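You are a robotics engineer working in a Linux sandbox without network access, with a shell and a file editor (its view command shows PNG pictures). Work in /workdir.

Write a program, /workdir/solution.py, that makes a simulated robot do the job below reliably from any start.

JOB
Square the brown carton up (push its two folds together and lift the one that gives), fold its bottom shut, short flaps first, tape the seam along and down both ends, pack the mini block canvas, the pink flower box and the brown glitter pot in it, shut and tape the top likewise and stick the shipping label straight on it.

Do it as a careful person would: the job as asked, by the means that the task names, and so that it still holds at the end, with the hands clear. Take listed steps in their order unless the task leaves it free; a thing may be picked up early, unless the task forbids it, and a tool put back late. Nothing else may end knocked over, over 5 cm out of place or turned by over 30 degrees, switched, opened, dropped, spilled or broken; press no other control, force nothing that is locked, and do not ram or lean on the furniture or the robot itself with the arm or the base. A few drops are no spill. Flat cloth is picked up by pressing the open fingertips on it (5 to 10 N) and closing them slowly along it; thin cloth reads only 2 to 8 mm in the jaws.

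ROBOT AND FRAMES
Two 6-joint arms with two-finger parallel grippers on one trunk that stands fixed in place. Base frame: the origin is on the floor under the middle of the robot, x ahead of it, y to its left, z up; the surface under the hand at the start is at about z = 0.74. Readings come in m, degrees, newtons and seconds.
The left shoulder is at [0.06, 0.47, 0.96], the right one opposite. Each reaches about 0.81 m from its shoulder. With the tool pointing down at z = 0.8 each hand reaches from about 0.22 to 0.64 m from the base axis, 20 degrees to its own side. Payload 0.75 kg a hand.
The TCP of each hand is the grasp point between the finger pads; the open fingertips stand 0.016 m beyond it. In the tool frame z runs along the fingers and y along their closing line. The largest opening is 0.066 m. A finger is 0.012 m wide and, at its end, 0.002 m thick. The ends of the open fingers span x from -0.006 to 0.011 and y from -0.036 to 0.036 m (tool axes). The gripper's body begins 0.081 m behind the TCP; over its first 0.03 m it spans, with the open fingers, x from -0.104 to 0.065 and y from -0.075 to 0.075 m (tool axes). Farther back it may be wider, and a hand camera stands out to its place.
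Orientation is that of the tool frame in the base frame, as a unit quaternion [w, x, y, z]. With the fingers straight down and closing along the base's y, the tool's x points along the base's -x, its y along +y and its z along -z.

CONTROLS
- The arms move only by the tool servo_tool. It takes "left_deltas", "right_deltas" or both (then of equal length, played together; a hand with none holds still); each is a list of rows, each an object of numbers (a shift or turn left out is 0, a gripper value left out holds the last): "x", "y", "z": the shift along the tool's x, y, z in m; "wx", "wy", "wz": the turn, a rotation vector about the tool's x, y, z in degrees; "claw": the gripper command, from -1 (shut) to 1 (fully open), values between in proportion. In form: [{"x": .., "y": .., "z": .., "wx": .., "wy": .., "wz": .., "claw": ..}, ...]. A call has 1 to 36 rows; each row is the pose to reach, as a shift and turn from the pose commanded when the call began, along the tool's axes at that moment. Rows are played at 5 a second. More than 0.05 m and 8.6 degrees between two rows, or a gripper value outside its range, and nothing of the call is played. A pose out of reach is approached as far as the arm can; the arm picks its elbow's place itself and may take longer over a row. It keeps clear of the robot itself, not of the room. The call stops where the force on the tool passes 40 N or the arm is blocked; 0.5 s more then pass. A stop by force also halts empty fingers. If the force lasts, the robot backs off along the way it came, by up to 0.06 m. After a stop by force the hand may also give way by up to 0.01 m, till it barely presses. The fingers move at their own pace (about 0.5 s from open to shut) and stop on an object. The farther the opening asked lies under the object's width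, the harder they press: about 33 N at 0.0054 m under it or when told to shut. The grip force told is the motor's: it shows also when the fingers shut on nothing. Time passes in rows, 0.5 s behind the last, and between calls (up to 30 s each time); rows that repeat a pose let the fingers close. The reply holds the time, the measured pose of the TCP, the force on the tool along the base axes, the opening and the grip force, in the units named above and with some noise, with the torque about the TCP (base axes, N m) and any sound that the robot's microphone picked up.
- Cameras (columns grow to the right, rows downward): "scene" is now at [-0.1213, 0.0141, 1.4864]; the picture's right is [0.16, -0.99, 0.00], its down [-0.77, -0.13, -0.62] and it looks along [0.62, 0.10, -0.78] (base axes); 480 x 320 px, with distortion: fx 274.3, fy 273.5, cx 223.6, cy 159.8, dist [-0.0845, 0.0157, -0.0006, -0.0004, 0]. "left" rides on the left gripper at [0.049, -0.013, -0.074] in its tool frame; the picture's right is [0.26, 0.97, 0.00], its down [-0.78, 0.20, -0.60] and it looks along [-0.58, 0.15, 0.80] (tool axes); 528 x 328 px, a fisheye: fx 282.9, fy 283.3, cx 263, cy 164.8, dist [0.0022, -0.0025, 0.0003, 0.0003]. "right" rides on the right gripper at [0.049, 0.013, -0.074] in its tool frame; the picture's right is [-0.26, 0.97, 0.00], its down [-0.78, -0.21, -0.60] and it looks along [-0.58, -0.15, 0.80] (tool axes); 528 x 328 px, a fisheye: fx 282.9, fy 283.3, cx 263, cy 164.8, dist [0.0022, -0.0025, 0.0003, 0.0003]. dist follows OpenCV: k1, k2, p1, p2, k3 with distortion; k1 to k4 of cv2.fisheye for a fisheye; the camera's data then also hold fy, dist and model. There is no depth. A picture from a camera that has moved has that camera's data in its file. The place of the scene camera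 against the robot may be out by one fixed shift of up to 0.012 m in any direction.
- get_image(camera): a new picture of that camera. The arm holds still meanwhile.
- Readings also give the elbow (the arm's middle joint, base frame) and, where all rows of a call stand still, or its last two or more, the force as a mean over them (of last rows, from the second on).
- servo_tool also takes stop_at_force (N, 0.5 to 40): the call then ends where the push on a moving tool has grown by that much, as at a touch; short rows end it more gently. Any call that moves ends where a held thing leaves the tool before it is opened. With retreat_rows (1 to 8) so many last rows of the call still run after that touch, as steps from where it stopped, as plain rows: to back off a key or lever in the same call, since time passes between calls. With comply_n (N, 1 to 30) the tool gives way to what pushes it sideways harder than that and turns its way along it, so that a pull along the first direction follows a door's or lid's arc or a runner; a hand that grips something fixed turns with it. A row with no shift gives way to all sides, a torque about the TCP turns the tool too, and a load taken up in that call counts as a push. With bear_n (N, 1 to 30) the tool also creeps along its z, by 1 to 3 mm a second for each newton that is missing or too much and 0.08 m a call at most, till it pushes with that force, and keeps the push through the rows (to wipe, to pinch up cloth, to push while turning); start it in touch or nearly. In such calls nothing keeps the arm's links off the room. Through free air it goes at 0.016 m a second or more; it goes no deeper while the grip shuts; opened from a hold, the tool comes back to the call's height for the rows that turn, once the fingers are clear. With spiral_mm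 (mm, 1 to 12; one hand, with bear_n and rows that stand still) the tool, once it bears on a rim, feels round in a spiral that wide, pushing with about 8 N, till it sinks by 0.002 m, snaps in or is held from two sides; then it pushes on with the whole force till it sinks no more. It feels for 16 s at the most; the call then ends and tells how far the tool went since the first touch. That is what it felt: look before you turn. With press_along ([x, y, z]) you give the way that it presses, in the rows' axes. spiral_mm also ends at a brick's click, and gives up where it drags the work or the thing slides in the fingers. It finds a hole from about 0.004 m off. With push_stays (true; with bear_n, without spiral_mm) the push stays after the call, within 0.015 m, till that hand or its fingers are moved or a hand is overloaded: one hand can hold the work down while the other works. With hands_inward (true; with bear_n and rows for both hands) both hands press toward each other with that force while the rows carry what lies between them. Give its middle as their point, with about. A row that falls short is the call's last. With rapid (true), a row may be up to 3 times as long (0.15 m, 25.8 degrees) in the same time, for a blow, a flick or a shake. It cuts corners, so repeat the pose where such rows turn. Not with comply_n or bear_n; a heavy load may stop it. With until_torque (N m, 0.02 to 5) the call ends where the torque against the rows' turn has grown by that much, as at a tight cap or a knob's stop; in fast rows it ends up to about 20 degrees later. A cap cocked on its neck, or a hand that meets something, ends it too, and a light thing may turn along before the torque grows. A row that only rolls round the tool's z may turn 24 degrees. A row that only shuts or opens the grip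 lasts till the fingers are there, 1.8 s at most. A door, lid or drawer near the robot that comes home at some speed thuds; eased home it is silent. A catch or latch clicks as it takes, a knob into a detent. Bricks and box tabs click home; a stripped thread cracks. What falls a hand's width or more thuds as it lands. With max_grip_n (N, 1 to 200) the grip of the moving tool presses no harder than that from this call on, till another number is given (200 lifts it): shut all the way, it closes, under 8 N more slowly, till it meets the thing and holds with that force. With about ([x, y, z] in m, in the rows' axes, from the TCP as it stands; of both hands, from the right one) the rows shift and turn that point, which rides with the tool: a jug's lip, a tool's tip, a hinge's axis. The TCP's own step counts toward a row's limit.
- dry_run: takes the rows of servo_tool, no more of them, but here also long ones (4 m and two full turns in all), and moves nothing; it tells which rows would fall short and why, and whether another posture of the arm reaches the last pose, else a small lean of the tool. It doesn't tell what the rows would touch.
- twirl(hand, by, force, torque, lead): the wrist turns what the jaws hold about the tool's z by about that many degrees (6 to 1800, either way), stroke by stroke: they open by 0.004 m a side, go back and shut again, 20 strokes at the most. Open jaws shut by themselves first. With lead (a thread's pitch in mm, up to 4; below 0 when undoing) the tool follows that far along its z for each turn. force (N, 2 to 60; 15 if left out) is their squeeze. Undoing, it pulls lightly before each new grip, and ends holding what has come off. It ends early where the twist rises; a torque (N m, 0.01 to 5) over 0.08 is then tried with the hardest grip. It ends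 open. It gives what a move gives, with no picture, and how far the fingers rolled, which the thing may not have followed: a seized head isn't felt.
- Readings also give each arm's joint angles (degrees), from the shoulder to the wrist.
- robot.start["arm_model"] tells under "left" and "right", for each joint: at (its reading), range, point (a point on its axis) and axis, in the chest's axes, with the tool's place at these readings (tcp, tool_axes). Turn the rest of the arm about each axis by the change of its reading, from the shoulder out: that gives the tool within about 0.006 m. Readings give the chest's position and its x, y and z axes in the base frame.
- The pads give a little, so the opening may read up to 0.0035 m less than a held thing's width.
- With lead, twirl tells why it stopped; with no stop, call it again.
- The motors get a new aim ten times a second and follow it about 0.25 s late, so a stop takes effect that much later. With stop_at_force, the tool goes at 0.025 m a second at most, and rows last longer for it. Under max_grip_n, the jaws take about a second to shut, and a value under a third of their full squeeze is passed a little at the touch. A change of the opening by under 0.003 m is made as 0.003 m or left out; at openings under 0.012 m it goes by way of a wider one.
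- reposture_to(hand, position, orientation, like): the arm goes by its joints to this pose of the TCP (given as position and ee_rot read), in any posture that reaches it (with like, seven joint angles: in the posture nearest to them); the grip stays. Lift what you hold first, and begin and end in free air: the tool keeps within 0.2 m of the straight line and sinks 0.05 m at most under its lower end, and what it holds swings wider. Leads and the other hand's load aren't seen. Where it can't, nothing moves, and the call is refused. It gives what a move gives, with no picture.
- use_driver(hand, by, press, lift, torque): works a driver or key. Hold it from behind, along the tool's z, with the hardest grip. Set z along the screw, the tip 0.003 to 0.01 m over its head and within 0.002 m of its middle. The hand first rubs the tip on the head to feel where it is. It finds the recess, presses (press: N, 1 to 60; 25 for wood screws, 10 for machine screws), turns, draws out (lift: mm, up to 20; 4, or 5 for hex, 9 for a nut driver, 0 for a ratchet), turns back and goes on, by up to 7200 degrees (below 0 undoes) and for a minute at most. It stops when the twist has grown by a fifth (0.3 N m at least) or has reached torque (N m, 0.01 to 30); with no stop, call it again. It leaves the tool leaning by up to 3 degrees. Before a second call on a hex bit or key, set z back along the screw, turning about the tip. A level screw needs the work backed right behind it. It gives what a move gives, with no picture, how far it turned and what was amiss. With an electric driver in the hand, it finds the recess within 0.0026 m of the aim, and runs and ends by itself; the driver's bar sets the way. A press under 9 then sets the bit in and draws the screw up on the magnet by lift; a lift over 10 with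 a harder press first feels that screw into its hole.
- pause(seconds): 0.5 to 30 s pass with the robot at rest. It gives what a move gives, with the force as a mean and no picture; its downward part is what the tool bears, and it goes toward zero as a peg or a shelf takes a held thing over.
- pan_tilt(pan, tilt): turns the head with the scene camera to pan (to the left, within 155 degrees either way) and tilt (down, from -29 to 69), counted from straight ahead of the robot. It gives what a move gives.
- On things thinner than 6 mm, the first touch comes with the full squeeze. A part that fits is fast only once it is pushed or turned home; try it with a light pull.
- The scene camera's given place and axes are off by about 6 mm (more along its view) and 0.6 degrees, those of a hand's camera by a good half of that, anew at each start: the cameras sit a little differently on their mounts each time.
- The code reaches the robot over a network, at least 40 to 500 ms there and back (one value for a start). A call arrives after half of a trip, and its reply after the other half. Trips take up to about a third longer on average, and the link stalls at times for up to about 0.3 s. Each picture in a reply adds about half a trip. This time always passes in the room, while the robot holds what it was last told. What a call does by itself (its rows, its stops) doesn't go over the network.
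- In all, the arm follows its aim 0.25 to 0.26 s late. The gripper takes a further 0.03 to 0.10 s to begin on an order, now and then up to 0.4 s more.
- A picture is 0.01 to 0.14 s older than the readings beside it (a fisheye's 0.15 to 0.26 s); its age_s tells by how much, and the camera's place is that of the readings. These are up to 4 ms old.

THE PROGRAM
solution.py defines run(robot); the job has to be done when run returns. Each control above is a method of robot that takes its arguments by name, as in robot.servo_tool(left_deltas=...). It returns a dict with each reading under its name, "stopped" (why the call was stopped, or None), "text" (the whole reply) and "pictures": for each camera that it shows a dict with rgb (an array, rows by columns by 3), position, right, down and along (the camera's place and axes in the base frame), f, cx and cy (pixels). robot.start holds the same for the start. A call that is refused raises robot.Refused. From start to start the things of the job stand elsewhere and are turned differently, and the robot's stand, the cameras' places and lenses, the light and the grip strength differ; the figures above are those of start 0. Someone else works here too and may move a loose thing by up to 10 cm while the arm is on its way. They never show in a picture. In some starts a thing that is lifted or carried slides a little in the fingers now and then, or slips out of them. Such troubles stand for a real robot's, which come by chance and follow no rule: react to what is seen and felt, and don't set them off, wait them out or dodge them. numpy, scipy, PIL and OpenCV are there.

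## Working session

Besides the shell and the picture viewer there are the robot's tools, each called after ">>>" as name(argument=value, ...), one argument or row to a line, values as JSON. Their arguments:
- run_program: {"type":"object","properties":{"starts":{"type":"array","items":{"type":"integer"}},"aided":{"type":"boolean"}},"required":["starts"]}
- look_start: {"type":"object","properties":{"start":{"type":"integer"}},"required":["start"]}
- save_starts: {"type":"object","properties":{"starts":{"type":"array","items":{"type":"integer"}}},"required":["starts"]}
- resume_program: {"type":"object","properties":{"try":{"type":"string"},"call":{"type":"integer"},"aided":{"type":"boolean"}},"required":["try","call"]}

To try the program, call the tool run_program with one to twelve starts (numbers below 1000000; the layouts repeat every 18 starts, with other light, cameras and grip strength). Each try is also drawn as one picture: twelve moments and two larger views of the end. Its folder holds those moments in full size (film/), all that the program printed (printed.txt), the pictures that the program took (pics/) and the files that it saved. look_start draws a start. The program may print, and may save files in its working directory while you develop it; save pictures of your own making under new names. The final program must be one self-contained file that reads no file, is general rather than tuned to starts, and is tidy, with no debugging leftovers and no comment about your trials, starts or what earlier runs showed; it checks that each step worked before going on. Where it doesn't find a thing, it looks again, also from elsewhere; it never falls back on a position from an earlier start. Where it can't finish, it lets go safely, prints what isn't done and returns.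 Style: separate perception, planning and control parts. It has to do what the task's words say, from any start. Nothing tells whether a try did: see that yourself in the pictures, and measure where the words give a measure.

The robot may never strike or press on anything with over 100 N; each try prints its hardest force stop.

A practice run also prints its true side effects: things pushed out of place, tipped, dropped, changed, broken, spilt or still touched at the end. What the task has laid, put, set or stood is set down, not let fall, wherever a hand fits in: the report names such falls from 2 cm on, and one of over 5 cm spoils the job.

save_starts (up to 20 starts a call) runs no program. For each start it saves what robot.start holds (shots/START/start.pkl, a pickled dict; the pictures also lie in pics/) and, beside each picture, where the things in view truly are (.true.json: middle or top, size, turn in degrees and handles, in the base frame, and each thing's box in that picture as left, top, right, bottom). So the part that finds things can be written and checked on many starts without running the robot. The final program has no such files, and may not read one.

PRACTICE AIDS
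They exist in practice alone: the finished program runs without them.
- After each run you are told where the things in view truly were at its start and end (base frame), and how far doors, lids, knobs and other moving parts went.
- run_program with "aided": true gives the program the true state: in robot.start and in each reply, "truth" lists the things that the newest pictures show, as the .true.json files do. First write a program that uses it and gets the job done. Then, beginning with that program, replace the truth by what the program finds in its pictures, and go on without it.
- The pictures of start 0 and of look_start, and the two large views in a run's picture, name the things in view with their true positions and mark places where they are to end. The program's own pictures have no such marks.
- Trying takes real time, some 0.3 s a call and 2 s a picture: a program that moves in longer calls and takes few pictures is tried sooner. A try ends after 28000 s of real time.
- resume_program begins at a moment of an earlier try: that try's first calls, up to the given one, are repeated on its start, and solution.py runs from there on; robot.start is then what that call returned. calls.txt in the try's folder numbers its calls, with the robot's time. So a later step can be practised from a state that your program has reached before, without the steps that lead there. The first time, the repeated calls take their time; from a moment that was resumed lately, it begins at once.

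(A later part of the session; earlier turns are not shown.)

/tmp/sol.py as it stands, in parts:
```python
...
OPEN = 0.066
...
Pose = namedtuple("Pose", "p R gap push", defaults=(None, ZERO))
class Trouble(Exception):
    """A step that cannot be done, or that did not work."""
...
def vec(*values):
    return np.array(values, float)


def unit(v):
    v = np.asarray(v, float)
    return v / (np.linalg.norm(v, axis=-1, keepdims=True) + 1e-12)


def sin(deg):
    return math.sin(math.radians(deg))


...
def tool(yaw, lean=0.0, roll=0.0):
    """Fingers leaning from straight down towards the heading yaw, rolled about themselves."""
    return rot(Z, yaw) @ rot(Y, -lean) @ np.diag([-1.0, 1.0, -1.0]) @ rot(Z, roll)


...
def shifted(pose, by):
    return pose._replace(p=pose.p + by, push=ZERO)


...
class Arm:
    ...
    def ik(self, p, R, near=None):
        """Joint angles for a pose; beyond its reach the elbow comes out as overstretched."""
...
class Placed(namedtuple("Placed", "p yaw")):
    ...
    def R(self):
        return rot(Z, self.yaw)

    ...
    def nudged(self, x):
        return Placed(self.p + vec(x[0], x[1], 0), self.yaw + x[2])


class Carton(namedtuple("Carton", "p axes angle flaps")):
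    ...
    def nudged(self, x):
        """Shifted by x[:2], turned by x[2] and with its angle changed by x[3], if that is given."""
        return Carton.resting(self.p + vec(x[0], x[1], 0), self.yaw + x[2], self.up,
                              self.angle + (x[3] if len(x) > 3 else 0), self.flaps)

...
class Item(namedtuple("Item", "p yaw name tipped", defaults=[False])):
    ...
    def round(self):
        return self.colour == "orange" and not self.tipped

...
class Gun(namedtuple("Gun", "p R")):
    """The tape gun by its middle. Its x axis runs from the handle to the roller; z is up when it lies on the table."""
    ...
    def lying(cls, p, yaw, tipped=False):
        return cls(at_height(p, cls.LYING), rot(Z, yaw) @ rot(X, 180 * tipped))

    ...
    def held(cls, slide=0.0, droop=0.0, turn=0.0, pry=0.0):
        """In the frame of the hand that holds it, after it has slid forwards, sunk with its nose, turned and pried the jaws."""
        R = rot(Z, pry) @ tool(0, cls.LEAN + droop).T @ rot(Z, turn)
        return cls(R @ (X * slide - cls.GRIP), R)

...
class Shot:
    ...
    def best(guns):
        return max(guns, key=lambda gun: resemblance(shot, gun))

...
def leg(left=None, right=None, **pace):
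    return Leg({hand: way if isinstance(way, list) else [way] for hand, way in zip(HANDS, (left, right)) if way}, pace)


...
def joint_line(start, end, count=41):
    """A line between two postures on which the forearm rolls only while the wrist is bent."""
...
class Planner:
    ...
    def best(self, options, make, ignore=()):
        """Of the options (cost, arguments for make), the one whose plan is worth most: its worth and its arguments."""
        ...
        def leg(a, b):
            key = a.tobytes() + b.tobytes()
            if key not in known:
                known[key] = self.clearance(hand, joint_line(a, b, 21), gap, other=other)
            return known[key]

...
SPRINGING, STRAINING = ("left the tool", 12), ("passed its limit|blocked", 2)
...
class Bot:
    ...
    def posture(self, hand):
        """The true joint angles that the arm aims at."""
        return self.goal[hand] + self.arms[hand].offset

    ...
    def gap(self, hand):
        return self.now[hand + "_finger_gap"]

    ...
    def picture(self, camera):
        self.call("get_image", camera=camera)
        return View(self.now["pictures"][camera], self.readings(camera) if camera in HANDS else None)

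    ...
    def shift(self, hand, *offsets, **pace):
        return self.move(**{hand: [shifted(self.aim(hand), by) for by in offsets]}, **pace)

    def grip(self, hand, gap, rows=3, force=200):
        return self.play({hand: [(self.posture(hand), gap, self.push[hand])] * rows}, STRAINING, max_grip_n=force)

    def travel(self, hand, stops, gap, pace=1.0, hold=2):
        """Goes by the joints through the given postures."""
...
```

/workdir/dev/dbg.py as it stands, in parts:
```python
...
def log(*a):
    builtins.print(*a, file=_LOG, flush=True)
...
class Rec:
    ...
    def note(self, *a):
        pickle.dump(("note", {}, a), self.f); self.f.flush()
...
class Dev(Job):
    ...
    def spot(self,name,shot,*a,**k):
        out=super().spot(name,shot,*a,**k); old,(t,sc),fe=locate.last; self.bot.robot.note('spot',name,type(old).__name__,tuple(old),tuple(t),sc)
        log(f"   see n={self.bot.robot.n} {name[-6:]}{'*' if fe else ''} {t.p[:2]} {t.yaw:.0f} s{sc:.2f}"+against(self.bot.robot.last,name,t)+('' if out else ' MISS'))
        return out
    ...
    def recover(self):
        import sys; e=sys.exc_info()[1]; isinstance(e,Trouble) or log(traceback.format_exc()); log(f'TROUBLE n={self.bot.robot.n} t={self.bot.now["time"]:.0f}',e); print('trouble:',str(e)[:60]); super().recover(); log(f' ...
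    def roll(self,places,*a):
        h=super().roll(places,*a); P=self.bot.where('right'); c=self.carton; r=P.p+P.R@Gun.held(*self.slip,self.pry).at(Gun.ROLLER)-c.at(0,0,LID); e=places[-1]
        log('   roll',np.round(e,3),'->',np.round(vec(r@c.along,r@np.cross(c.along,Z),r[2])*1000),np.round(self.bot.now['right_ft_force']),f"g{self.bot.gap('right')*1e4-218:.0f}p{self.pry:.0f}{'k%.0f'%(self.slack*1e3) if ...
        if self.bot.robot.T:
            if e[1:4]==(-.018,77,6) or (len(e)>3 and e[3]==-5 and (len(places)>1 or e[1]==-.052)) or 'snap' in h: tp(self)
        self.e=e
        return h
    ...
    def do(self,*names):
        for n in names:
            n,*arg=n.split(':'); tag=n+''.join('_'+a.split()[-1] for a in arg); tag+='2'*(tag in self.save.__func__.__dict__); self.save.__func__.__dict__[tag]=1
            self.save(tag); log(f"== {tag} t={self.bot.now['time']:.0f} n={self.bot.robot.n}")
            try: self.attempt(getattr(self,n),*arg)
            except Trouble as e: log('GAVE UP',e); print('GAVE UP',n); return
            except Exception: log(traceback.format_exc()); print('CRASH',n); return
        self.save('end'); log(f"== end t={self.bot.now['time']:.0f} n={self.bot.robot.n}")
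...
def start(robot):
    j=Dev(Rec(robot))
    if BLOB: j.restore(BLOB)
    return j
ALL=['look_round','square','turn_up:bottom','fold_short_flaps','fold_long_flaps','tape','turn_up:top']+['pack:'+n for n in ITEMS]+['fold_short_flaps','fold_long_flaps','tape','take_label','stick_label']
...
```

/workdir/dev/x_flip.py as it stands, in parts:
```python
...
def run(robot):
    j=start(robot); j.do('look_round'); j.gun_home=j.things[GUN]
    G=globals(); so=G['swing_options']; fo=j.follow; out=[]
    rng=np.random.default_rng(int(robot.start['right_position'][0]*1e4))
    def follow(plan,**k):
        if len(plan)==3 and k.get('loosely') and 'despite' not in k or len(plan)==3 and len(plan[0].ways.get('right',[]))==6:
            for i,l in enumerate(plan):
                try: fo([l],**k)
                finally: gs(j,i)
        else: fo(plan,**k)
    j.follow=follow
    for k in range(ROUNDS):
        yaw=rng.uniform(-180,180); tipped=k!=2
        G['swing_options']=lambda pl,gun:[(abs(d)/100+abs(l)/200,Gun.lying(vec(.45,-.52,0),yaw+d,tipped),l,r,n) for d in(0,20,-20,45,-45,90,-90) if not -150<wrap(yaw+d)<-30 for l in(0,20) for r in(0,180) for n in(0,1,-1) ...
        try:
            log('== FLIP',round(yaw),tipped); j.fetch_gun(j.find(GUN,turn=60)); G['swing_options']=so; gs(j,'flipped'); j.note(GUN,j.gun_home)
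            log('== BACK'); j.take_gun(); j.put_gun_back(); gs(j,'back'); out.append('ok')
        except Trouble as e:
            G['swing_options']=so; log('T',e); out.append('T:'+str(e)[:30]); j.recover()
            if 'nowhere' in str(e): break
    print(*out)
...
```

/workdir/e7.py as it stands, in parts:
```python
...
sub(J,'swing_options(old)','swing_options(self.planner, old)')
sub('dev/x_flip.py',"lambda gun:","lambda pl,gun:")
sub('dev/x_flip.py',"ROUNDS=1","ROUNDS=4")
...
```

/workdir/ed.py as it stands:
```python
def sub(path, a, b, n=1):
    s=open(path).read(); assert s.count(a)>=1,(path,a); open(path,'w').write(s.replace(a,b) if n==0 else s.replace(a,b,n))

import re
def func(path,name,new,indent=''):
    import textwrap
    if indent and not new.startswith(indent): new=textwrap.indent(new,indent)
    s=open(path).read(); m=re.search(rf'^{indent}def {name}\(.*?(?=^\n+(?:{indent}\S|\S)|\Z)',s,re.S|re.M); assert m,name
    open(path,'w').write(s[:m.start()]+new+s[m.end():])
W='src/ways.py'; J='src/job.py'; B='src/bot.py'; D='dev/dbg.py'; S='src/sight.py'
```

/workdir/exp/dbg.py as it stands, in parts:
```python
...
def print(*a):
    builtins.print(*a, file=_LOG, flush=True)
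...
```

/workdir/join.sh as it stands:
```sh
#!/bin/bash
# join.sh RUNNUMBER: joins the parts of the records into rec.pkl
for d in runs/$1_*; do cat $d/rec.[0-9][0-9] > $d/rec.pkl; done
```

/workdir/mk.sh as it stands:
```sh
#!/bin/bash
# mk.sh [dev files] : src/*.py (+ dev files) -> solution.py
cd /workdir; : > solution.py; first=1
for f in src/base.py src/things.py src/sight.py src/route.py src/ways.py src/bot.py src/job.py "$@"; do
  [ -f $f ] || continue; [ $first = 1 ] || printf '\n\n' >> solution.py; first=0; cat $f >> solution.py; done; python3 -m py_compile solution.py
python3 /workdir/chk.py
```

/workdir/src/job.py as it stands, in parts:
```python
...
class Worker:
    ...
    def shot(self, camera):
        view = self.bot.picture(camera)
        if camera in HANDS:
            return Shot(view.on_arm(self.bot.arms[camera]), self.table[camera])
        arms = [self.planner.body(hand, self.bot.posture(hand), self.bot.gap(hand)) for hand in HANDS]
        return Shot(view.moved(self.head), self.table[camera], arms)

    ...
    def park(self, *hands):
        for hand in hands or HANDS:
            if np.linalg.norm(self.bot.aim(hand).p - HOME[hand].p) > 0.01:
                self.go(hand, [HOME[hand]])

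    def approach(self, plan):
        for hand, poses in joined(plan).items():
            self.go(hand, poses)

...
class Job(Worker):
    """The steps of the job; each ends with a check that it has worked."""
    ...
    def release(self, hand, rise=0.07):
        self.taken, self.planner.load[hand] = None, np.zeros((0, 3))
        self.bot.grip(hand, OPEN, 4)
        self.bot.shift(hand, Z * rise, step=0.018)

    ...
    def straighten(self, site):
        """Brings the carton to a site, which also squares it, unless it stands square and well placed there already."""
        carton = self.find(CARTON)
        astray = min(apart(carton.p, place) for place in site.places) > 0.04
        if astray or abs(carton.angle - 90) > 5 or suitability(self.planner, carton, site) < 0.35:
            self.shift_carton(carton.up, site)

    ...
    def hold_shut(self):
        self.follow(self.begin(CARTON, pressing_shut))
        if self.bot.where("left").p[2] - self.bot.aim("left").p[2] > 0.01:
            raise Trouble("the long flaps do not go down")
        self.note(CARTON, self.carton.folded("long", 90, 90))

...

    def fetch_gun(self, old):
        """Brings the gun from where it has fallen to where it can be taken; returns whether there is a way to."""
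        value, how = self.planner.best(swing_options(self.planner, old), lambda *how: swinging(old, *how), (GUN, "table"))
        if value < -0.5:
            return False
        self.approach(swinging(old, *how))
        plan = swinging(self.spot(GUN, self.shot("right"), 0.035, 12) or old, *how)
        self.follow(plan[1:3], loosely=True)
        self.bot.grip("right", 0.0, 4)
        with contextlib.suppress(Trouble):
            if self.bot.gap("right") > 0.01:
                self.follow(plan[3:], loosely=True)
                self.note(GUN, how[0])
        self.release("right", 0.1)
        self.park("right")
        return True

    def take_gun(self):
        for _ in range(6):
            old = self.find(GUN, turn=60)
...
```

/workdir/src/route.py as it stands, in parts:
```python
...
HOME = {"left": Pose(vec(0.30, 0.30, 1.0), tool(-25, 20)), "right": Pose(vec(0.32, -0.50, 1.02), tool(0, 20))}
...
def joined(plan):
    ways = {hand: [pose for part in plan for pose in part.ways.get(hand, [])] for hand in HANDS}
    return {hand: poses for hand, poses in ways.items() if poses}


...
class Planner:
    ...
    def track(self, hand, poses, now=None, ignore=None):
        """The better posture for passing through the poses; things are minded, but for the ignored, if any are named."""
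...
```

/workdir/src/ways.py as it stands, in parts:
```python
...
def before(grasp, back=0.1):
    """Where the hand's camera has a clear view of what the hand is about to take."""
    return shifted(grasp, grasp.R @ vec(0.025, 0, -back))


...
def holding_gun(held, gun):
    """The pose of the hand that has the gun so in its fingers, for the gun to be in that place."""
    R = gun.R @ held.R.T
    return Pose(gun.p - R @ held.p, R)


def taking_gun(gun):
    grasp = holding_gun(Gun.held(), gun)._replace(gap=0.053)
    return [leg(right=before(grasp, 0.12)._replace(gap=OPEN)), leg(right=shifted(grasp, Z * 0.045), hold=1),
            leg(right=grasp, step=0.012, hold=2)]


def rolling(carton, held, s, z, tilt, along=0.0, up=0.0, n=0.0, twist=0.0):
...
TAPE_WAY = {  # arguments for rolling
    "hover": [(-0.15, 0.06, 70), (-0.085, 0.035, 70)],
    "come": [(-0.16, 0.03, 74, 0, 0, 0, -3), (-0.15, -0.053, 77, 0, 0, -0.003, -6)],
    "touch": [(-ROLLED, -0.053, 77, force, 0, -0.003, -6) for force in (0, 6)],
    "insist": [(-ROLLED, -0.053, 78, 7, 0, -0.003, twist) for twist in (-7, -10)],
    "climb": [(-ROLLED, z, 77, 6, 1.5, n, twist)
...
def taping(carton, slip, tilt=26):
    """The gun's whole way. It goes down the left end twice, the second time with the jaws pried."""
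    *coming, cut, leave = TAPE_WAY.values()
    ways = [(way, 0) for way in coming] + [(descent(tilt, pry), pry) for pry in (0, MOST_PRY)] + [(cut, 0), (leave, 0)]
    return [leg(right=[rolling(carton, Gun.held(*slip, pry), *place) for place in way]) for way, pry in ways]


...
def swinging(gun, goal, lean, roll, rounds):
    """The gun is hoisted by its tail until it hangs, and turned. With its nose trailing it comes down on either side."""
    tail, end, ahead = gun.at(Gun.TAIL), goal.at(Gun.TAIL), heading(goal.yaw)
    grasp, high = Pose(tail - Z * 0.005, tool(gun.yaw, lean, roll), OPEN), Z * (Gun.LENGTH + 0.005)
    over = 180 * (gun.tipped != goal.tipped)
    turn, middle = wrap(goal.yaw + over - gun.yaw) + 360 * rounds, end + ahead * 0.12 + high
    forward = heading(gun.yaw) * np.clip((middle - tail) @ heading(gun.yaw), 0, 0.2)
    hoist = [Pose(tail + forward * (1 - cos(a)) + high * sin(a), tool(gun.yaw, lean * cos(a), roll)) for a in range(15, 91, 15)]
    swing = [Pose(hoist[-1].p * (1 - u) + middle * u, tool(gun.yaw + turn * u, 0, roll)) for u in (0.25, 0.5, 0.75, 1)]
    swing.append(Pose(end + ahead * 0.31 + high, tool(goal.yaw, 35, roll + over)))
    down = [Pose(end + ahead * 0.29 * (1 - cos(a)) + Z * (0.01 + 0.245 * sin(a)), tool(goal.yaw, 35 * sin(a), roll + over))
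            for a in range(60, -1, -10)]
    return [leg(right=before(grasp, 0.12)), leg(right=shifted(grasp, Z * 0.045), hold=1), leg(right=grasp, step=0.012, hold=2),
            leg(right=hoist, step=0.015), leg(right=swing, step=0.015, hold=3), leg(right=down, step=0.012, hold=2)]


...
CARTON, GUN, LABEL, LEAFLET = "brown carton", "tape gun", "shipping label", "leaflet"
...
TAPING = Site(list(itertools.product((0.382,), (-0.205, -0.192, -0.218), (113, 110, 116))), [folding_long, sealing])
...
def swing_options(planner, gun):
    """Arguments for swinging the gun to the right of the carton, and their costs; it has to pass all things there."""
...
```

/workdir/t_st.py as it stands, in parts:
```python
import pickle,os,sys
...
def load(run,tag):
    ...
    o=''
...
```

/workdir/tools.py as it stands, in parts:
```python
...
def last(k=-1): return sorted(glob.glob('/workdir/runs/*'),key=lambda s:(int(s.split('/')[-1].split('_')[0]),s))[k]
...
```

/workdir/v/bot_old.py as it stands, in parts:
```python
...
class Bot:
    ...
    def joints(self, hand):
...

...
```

```bash
cd /workdir; sed -n '/== FLIP/,$p' runs/145_start6/log.txt | awk '/== FLIP/{k++} k==2||k==3' | cut -c1-150 | head -32; echo; sed -n '/== FLIP/,$p' runs/145_start9/log.txt | awk '/== FLIP/{k++} k==1' | cut -c1-150 | uniq | head -24; grep -h -A2 TIPPED runs/145_*/log.txt | grep see | awk '{print $4,$(NF-5),$(NF-4),$(NF-3),$(NF-2),$(NF-1),$NF}' | tr -s ' ' | tr '\n' ';' | cut -c1-1500
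```

```text
== FLIP -158 True
   see n=103 pe gun [ 0.474 -0.467] -0 s0.72 err[5. 6. 0.] 1
   see n=105 pe gun* [ 0.476 -0.468] 1 s0.76 err[7. 5. 0.] 2
  GS 0 n=110 c [ 0.483 -0.475  0.912] yaw -2 d [ 0.199  0.178 -0.964] tcp [ 0.453 -0.488  1.039] dist 132 gap 0.0217 [-11.  -0.  -9.] 
  GS 1 n=112 c [ 0.225 -0.609  0.919] yaw -159 d [-0.422  0.032 -0.906] tcp [ 0.279 -0.61   1.043] dist 135 gap 0.0217 [ 8. -3. -5.] 
  GS 2 n=115 c [ 0.437 -0.527  0.767] yaw -158 d [-0.98  -0.19   0.063] tcp [ 0.568 -0.492  0.781] dist 136 gap 0.0217 [ 6.  0. 14.] 
  GS flipped n=119 c [ 0.439 -0.53   0.767] yaw -159 d [-0.98  -0.19   0.063] tcp [ 0.32  -0.5    1.018] dist 280 gap 0.0659 [ 5. -1.  3.] 
== BACK
   TIPPED
   see n=120 pe gun [ 0.445 -0.526] -155 s0.56 err[6. 3. 2.] 4
   see n=122 pe gun* [ 0.428 -0.538] -156 s0.43 err[-12.  -7.   2.] 3
  GS 0 n=127 c [ 0.385 -0.558  0.951] yaw -157 d [-0.477  0.    -0.879] tcp [ 0.447 -0.552  1.042] dist 110 gap 0.0217 [13. -3. -2.] 
  GS 1 n=129 c [ 0.624 -0.507  0.932] yaw -3 d [ 0.136  0.178 -0.975] tcp [ 0.621 -0.519  1.037] dist 106 gap 0.0217 [-12.   2.  -7.] 
   !! call 130 STOP stopped in row 27 (right hand): the force on the tool passed its limit at 52 N (the readings are from after th
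  GS 2 n=131 c [ 0.418 -0.524  0.862] yaw -18 d [ 0.455  0.032 -0.89 ] tcp [ 0.386 -0.525  0.953] dist 97 gap 0.023 [-2.  1. -2.] 
   see n=135 pe gun [ 0.329 -0.514] 158 s0.35 err[ -0.   7. -28.] -6
   see n=137 pe gun* [ 0.365 -0.522] 170 s0.05 err[ 36.  -1. -28.] 6 MISS
   TIPPED
   see n=144 pe gun [ 0.386 -0.605] -59 s0.37 err[  53. -116.  -48.] -16
   see n=147 pe gun* [ 0.349 -0.57 ] -55 s-0.03 err[ 16. -81. -48.] -12 MISS
   !! call 148 STOP stopped in row 3 (right hand): the force on the tool passed its limit at 40 N (the readings are from after the
T a hand was stopped (stopped in row 3 (right hand): the force on the tool passed its limit at 40 N (the readings are from after the stop); the comman
TROUBLE n=148 t=299 a hand was stopped (stopped in row 3 (right hand): the force on the tool passed its limit at 40 N (the readings are from after the
   see n=151 carton [ 0.377 -0.081] 91 s0.93
   recovered n=151
== FLIP -55 False
   see n=152 pe gun [ 0.29  -0.475] -52 s0.26 err[-43.  14. -48.] -9 MISS
   see n=153 pe gun [ 0.292 -0.476] -52 s0.26 err[-41.  13. -48.] -9 MISS
   see n=155 pe gun* [ 0.307 -0.645] 39 s0.56 err[ -26. -156.  -48.] 82
  GS flipped n=157 c [ 0.333 -0.489  0.817] yaw -43 d [ 0.591 -0.549 -0.591] tcp [ 0.321 -0.5    1.02 ] dist 204 gap 0.0657 [ 2.  1. -4.] 
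== BACK
   TIPPED

== FLIP -79 True
   see n=50 pe gun [ 0.467 -0.511] 10 s0.68 err[3. 0. 0.] -0
   see n=52 pe gun* [ 0.467 -0.51 ] 11 s0.81 err[3. 1. 0.] 1
  GS 0 n=57 c [ 0.474 -0.507  0.917] yaw 9 d [ 0.125  0.199 -0.972] tcp [ 0.449 -0.53   1.045] dist 132 gap 0.0217 [-10.   1.  -8.] 
  GS 1 n=59 c [ 0.231 -0.558  0.918] yaw -169 d [-0.295  0.126 -0.947] tcp [ 0.266 -0.571  1.046] dist 133 gap 0.0217 [10. -2. -3.] 
  GS 2 n=62 c [ 0.444 -0.521  0.767] yaw -170 d [-0.998  0.     0.063] tcp [ 0.572 -0.516  0.784] dist 129 gap 0.0217 [ 3. -1.  6.] 
  GS flipped n=66 c [ 0.445 -0.525  0.767] yaw -170 d [-0.998  0.011  0.063] tcp [ 0.323 -0.501  1.024] dist 285 gap 0.066 [ 6. -2.  4.] 
== BACK
   TIPPED
   see n=67 pe gun [ 0.445 -0.531] -166 s0.58 err[-0. -5.  1.] 4
   see n=69 pe gun* [ 0.419 -0.536] -167 s0.41 err[-27. -11.   2.] 3
  GS 0 n=74 c [ 0.387 -0.545  0.958] yaw -167 d [-0.462  0.084 -0.883] tcp [ 0.441 -0.553  1.043] dist 101 gap 0.0217 [13. -3. -2.] 
  GS 1 n=76 c [ 0.626 -0.501  0.942] yaw -4 d [ 0.126  0.178 -0.976] tcp [ 0.621 -0.518  1.039] dist 98 gap 0.0217 [-13.   2.  -7.] 
  GS 2 n=79 c [ 0.385 -0.502  0.771] yaw 0 d [0.984 0.169 0.053] tcp [ 0.311 -0.52   0.78 ] dist 77 gap 0.0217 [-12.   0.  14.] 
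   see n=83 pe gun [ 0.387 -0.502] 0 s0.73 err[ 4. -0.  0.] 0
   !! call 84 STOP short
   !! call 85 STOP short
   !! call 86 STOP short
   !! call 87 STOP short
   !! call 88 STOP short
   !! call 89 STOP short
T the right hand does not get to [ 0.26 -0.52  0.84]
TROUBLE n=89 t=179 the right hand does not get to [ 0.26 -0.52  0.84]
   see n=91 carton [ 0.438 -0.17 ] 90 s0.93 err[ 3. -0.  0.] 0
gun 15 s0.68 err[-2. 4. 2.] -5;gun* 21 s0.43 err[10. 3. 2.] 1;gun -28 s0.48 err[-7. 8. 2.] 1;gun* s0.44 err[ 8. -2. 2.] -0;gun 46 s0.65 err[-1. 6. 1.] -4;gun* 52 s0.44 err[8. 7. 1.] 2;gun 107 s0.43 err[-16. -4. 2.] -3;gun* 110 s0.45 err[-16. 1. 2.] 0;gun -20 s0.63 err[-10. -5. 2.] 0;gun* -20 s0.70 err[-10. -7. 2.] 0;gun -21 s0.60 err[-9. -3. 2.] 0;gun* -21 s0.70 err[-8. -5. 2.] 0;gun s0.51 err[ -3. -10. 2.] 7;gun* -150 s0.43 err[-18. -16. 2.] 3;gun 24 s0.65 err[-8. -3. 1.] -5;gun* s0.41 err[ 0. -1. 1.] 0;gun -162 s0.46 err[-1. -5. 2.] 3;gun* -165 s0.41 err[-20. -9. 2.] -0;gun -168 s0.53 err[9. 3. 2.] 5;gun* s0.44 err[ 0. -1. 2.] 3;gun -155 s0.56 err[6. 3. 2.] 4;gun* -156 s0.43 err[-12. -7. 2.] 3;gun s0.37 err[ 53. -116. -48.] -16;gun* err[ 16. -81. -48.] -12 MISS;gun s0.39 err[ 51. -114. -48.] -14;gun* err[ 14. -79. -48.] -13 MISS;gun s0.39 err[ 52. -114. -48.] -14;gun* err[ 12. -75. -48.] -12 MISS;gun -166 s0.58 err[-0. -5. 1.] 4;gun* -167 s0.41 err[-27. -11. 2.] 3;gun s0.56 err[ 2. -2. 2.] 3;gun* 172 s0.41 err[-3. -0. 2.] 1;gun s0.54 err[ 1. -6. 2.] 2;gun* 170 s0.46 err[-5. -2. 2.] 2;gun 34 s0.72 err[4. 6. 2.] -3;gun* 38 s0.45 err[8. 4. 2.] 1;
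```

```bash
cd /workdir && ./join.sh 145 >/dev/null 2>&1; cat > t_sw2.py <<'E'
from t_st import *
f=open('runs/145_start9/rec.pkl','rb'); n=0
while n<90:
    name,k,o=pickle.load(f)
    if name in('start','note'): continue
    n+=1
    if n in(83,84,85,89): print(n,o['right_joint angles'],o['right_position'],[l[:230] for l in o['text'].splitlines() if 'reach' in l])
W,pl=load('145_start9','end'); g=Gun.lying(vec(.387,-.502,0),0)
for yaw in(0,-5,5,10):
  g=Gun.lying(g.p,yaw); t=pl.track('right',joined(taking_gun(g))['right'],pl.arms['right'].ik(*HOME['right'][:2])); print(yaw,t.joints[0].round(),t.joints[-1].round(),round(t.margin))
E
python3 t_sw2.py; sed -n '/^def joint_line/,/^class/p' src/route.py
```

```text
def joint_line(start, end, count=41):
    """A line between two postures on which the forearm rolls only while the wrist is bent."""
    t = np.linspace(0, 1, count)
    line = start + (end - start) * t[:, None]
    if np.abs(line[:, 4]).max() < 20 and abs(end[3] - start[3]) > 10:
        line[:, 4] += np.copysign(25, line[count // 2, 4]) * np.sin(np.pi * t)
    rolled = np.cumsum(np.clip(np.abs(line[:, 4]) - 6, 0.01, 20) * (t > 0))
    lag = (rolled / rolled[-1] - t) * (end[3] - start[3])
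    line[:, 3] += lag
    line[:, 5] = np.clip(line[:, 5] - lag, -172, 172)
    line[[0, -1]] = start, end
    return line


class Planner:Traceback (most recent call last):
  File "/workdir/t_sw2.py", line 7, in <module>
    if n in(83,84,85,89): print(n,o['right_joint angles'],o['right_position'],[l[:230] for l in o['text'].splitlines() if 'reach' in l])
                                  ~^^^^^^^^^^^^^^^^^^^^^^
KeyError: 'right_joint angles'
```

```bash
cd /workdir && sed -i 's/n in(83,84,85,89)/n in(82,84,85,89)/' t_sw2.py && python3 t_sw2.py
```

```text
82 [-8.7, -31.4, 0.0, 128.6, 4.3, 64.5, -6.6] [0.3142, -0.4952, 1.0204] []
84 [-31.1, -24.0, 0.0, 169.4, -93.7, -14.2, 71.9] [0.2656, -0.5365, 0.8504] ["right hand out of reach, approached as far as the arm can: row 17 (row 17: the arm would meet the robot's body; short by 0.014 m and 3.0 degrees)"]
85 [-31.1, -24.0, 0.0, 169.4, -93.6, -14.3, 71.8] [0.2656, -0.5365, 0.8504] ["right hand out of reach, approached as far as the arm can: row 1 (row 1: the arm would meet the robot's body; short by 0.013 m and 2.0 degrees)"]
89 [-31.1, -24.0, 0.0, 169.4, -93.6, -14.3, 71.8] [0.2656, -0.5365, 0.8504] ["right hand out of reach, approached as far as the arm can: row 1 (row 1: the arm would meet the robot's body; short by 0.013 m and 2.0 degrees)"]
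0 [-30. -25. 171. -99. -17.  74.] [-16.  19. 156. -18. -30.   2.] 7
-5 [-18. -28. 172.  83.   7. -93.] [ -11.   19.  157.  173.   31. -179.] -4
5 [ -39.  -21.  168. -103.  -24.   66.] [-19.  19. 155. -28. -30.   5.] 10
10 [ -45.  -17.  165. -107.  -29.   60.] [-23.  20. 153. -39. -29.   8.] 13
```

```bash
cd /workdir && cat > e8.py <<'E'
from ed import *
func(W,'taking_gun','''def taking_gun(gun):
    grasp = holding_gun(Gun.held(), gun)._replace(gap=0.053)
    look = before(grasp, 0.12)._replace(gap=OPEN)
    look = shifted(look, X * max(0.0, 0.29 - look.p[0]))  # any nearer, the arm would fold up against its shoulder
    return [leg(right=look), leg(right=shifted(grasp, Z * 0.045), hold=1), leg(right=grasp, step=0.012, hold=2)]
''')
func(J,'fetch_gun','''def fetch_gun(self, old):
    """Brings the gun from where it has fallen to where it can be taken; returns whether there is a way to try that."""
    value, how = self.planner.best(swing_options(self.planner, old), lambda *how: swinging(old, *how), (GUN, "table"))
    if value < -0.5:
        return False
    self.approach(swinging(old, *how))
    gun = self.spot(GUN, self.shot("right"), 0.035, 12)
    if gun:
        plan = swinging(gun.nudged(gun.R[:, 0] * ((old.p - gun.p) @ gun.R[:, 0])), *how)
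        self.follow(plan[1:3], loosely=True)
        self.bot.grip("right", 0.0, 4)
        with contextlib.suppress(Trouble):
            if self.bot.gap("right") > 0.01:
                self.follow(plan[3:], loosely=True, despite=STRAINING)
                self.note(GUN, how[0])
        self.release("right", 0.1)
    self.park("right")
    return True
''','    ')
sub('dev/x_flip.py',"*1e4))","*1e4)+1)")
E
python3 e8.py; ./mk.sh dev/dbg.py dev/x_flip.py; grep -h "GS 2" runs/145_*/log.txt | awk '{for(i=1;i<=NF;i++) if($i=="dist") printf "%s ",$(i+1)}'; echo; grep -h "GS 1" runs/145_*/log.txt | awk '{for(i=1;i<=NF;i++) if($i=="dist") printf "%s ",$(i+1)}'; grep -h "heard" runs/145_*/log.txt | cut -c1-20,120-220 | head -5
```

```text
119 104 124 104 117 121 104 136 115 116 138 135 115 138 107 113 135 114 125 106 107 131 100 136 97 129 77 131 101 123 106 
129 122 132 122 131 131 122 139 119 120 133 140 124 132 126 120 128 120 135 126 113 133 120 135 106 133 98 134 119 133 124 
```

```bash
cd /workdir && cat > e9.py <<'E'
from ed import *
sub(W,'''    swing.append(Pose(end + ahead * 0.31 + high, tool(goal.yaw, 35, roll + over)))
''','''    swing += [Pose(end + ahead * 0.31 + high - Z * drop, tool(goal.yaw, 38, roll + over)) for drop in (0, 0.015)]
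''')
sub(W,"(0.01 + 0.245 * sin(a))","(0.01 + 0.233 * sin(a))")
sub(W,"for a in range(60, -1, -10)]","for a in range(70, -1, -10)]")
E
python3 e9.py; cat > dev/x_drop.py <<'E'
def gs(j,tag):
    j.bot.picture('scene'); g=j.bot.robot.last.get('red tape gun')
    if not g: return log('  GS',tag,f'n={j.bot.robot.n} unseen')
    c=np.array(g['centre']); log('  GS',tag,f'n={j.bot.robot.n} c',c,f"yaw {g['yaw']:.0f} d",unit(c-g['handles'][0]))
def run(robot):
    j=start(robot); j.do(*ALL[:5]); out=[]; k0=int(robot.start['right_position'][0]*1e4)
    for k in range(k0,k0+5):
        try:
            log('== DROP',k%3); j.failures=0; j.straighten(TAPING); j.hold_shut(); j.take_gun(); j.pry=j.slack=j.drift=j.sidestep=0
            if k%3==0:
                a=j.bot.posture('right'); b=j.planner.track('right',joined(taping(j.carton,j.slip))['right'],a).joints[0]
                j.bot.shift('right',Z*.08); j.bot.travel('right',[joint_line(j.bot.posture('right'),b)[28]],None)
            else: j.approach(taping(j.carton,j.slip))
            if k%3==2: j.roll(TAPE_WAY['come'],0.015)
            j.bot.grip('right',0.027,6); j.bot.grip('right',0,4); gs(j,'dropped'); raise Trouble('x')
        except Trouble as e:
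            if str(e)!='x': out.append(str(e)[:30]); log('T',e)
            Job.recover(j); gs(j,'back')
            if 'nowhere' in str(e): break
    print(*out)
E
./mk.sh dev/dbg.py dev/x_drop.py
```

```text
(no output)
```

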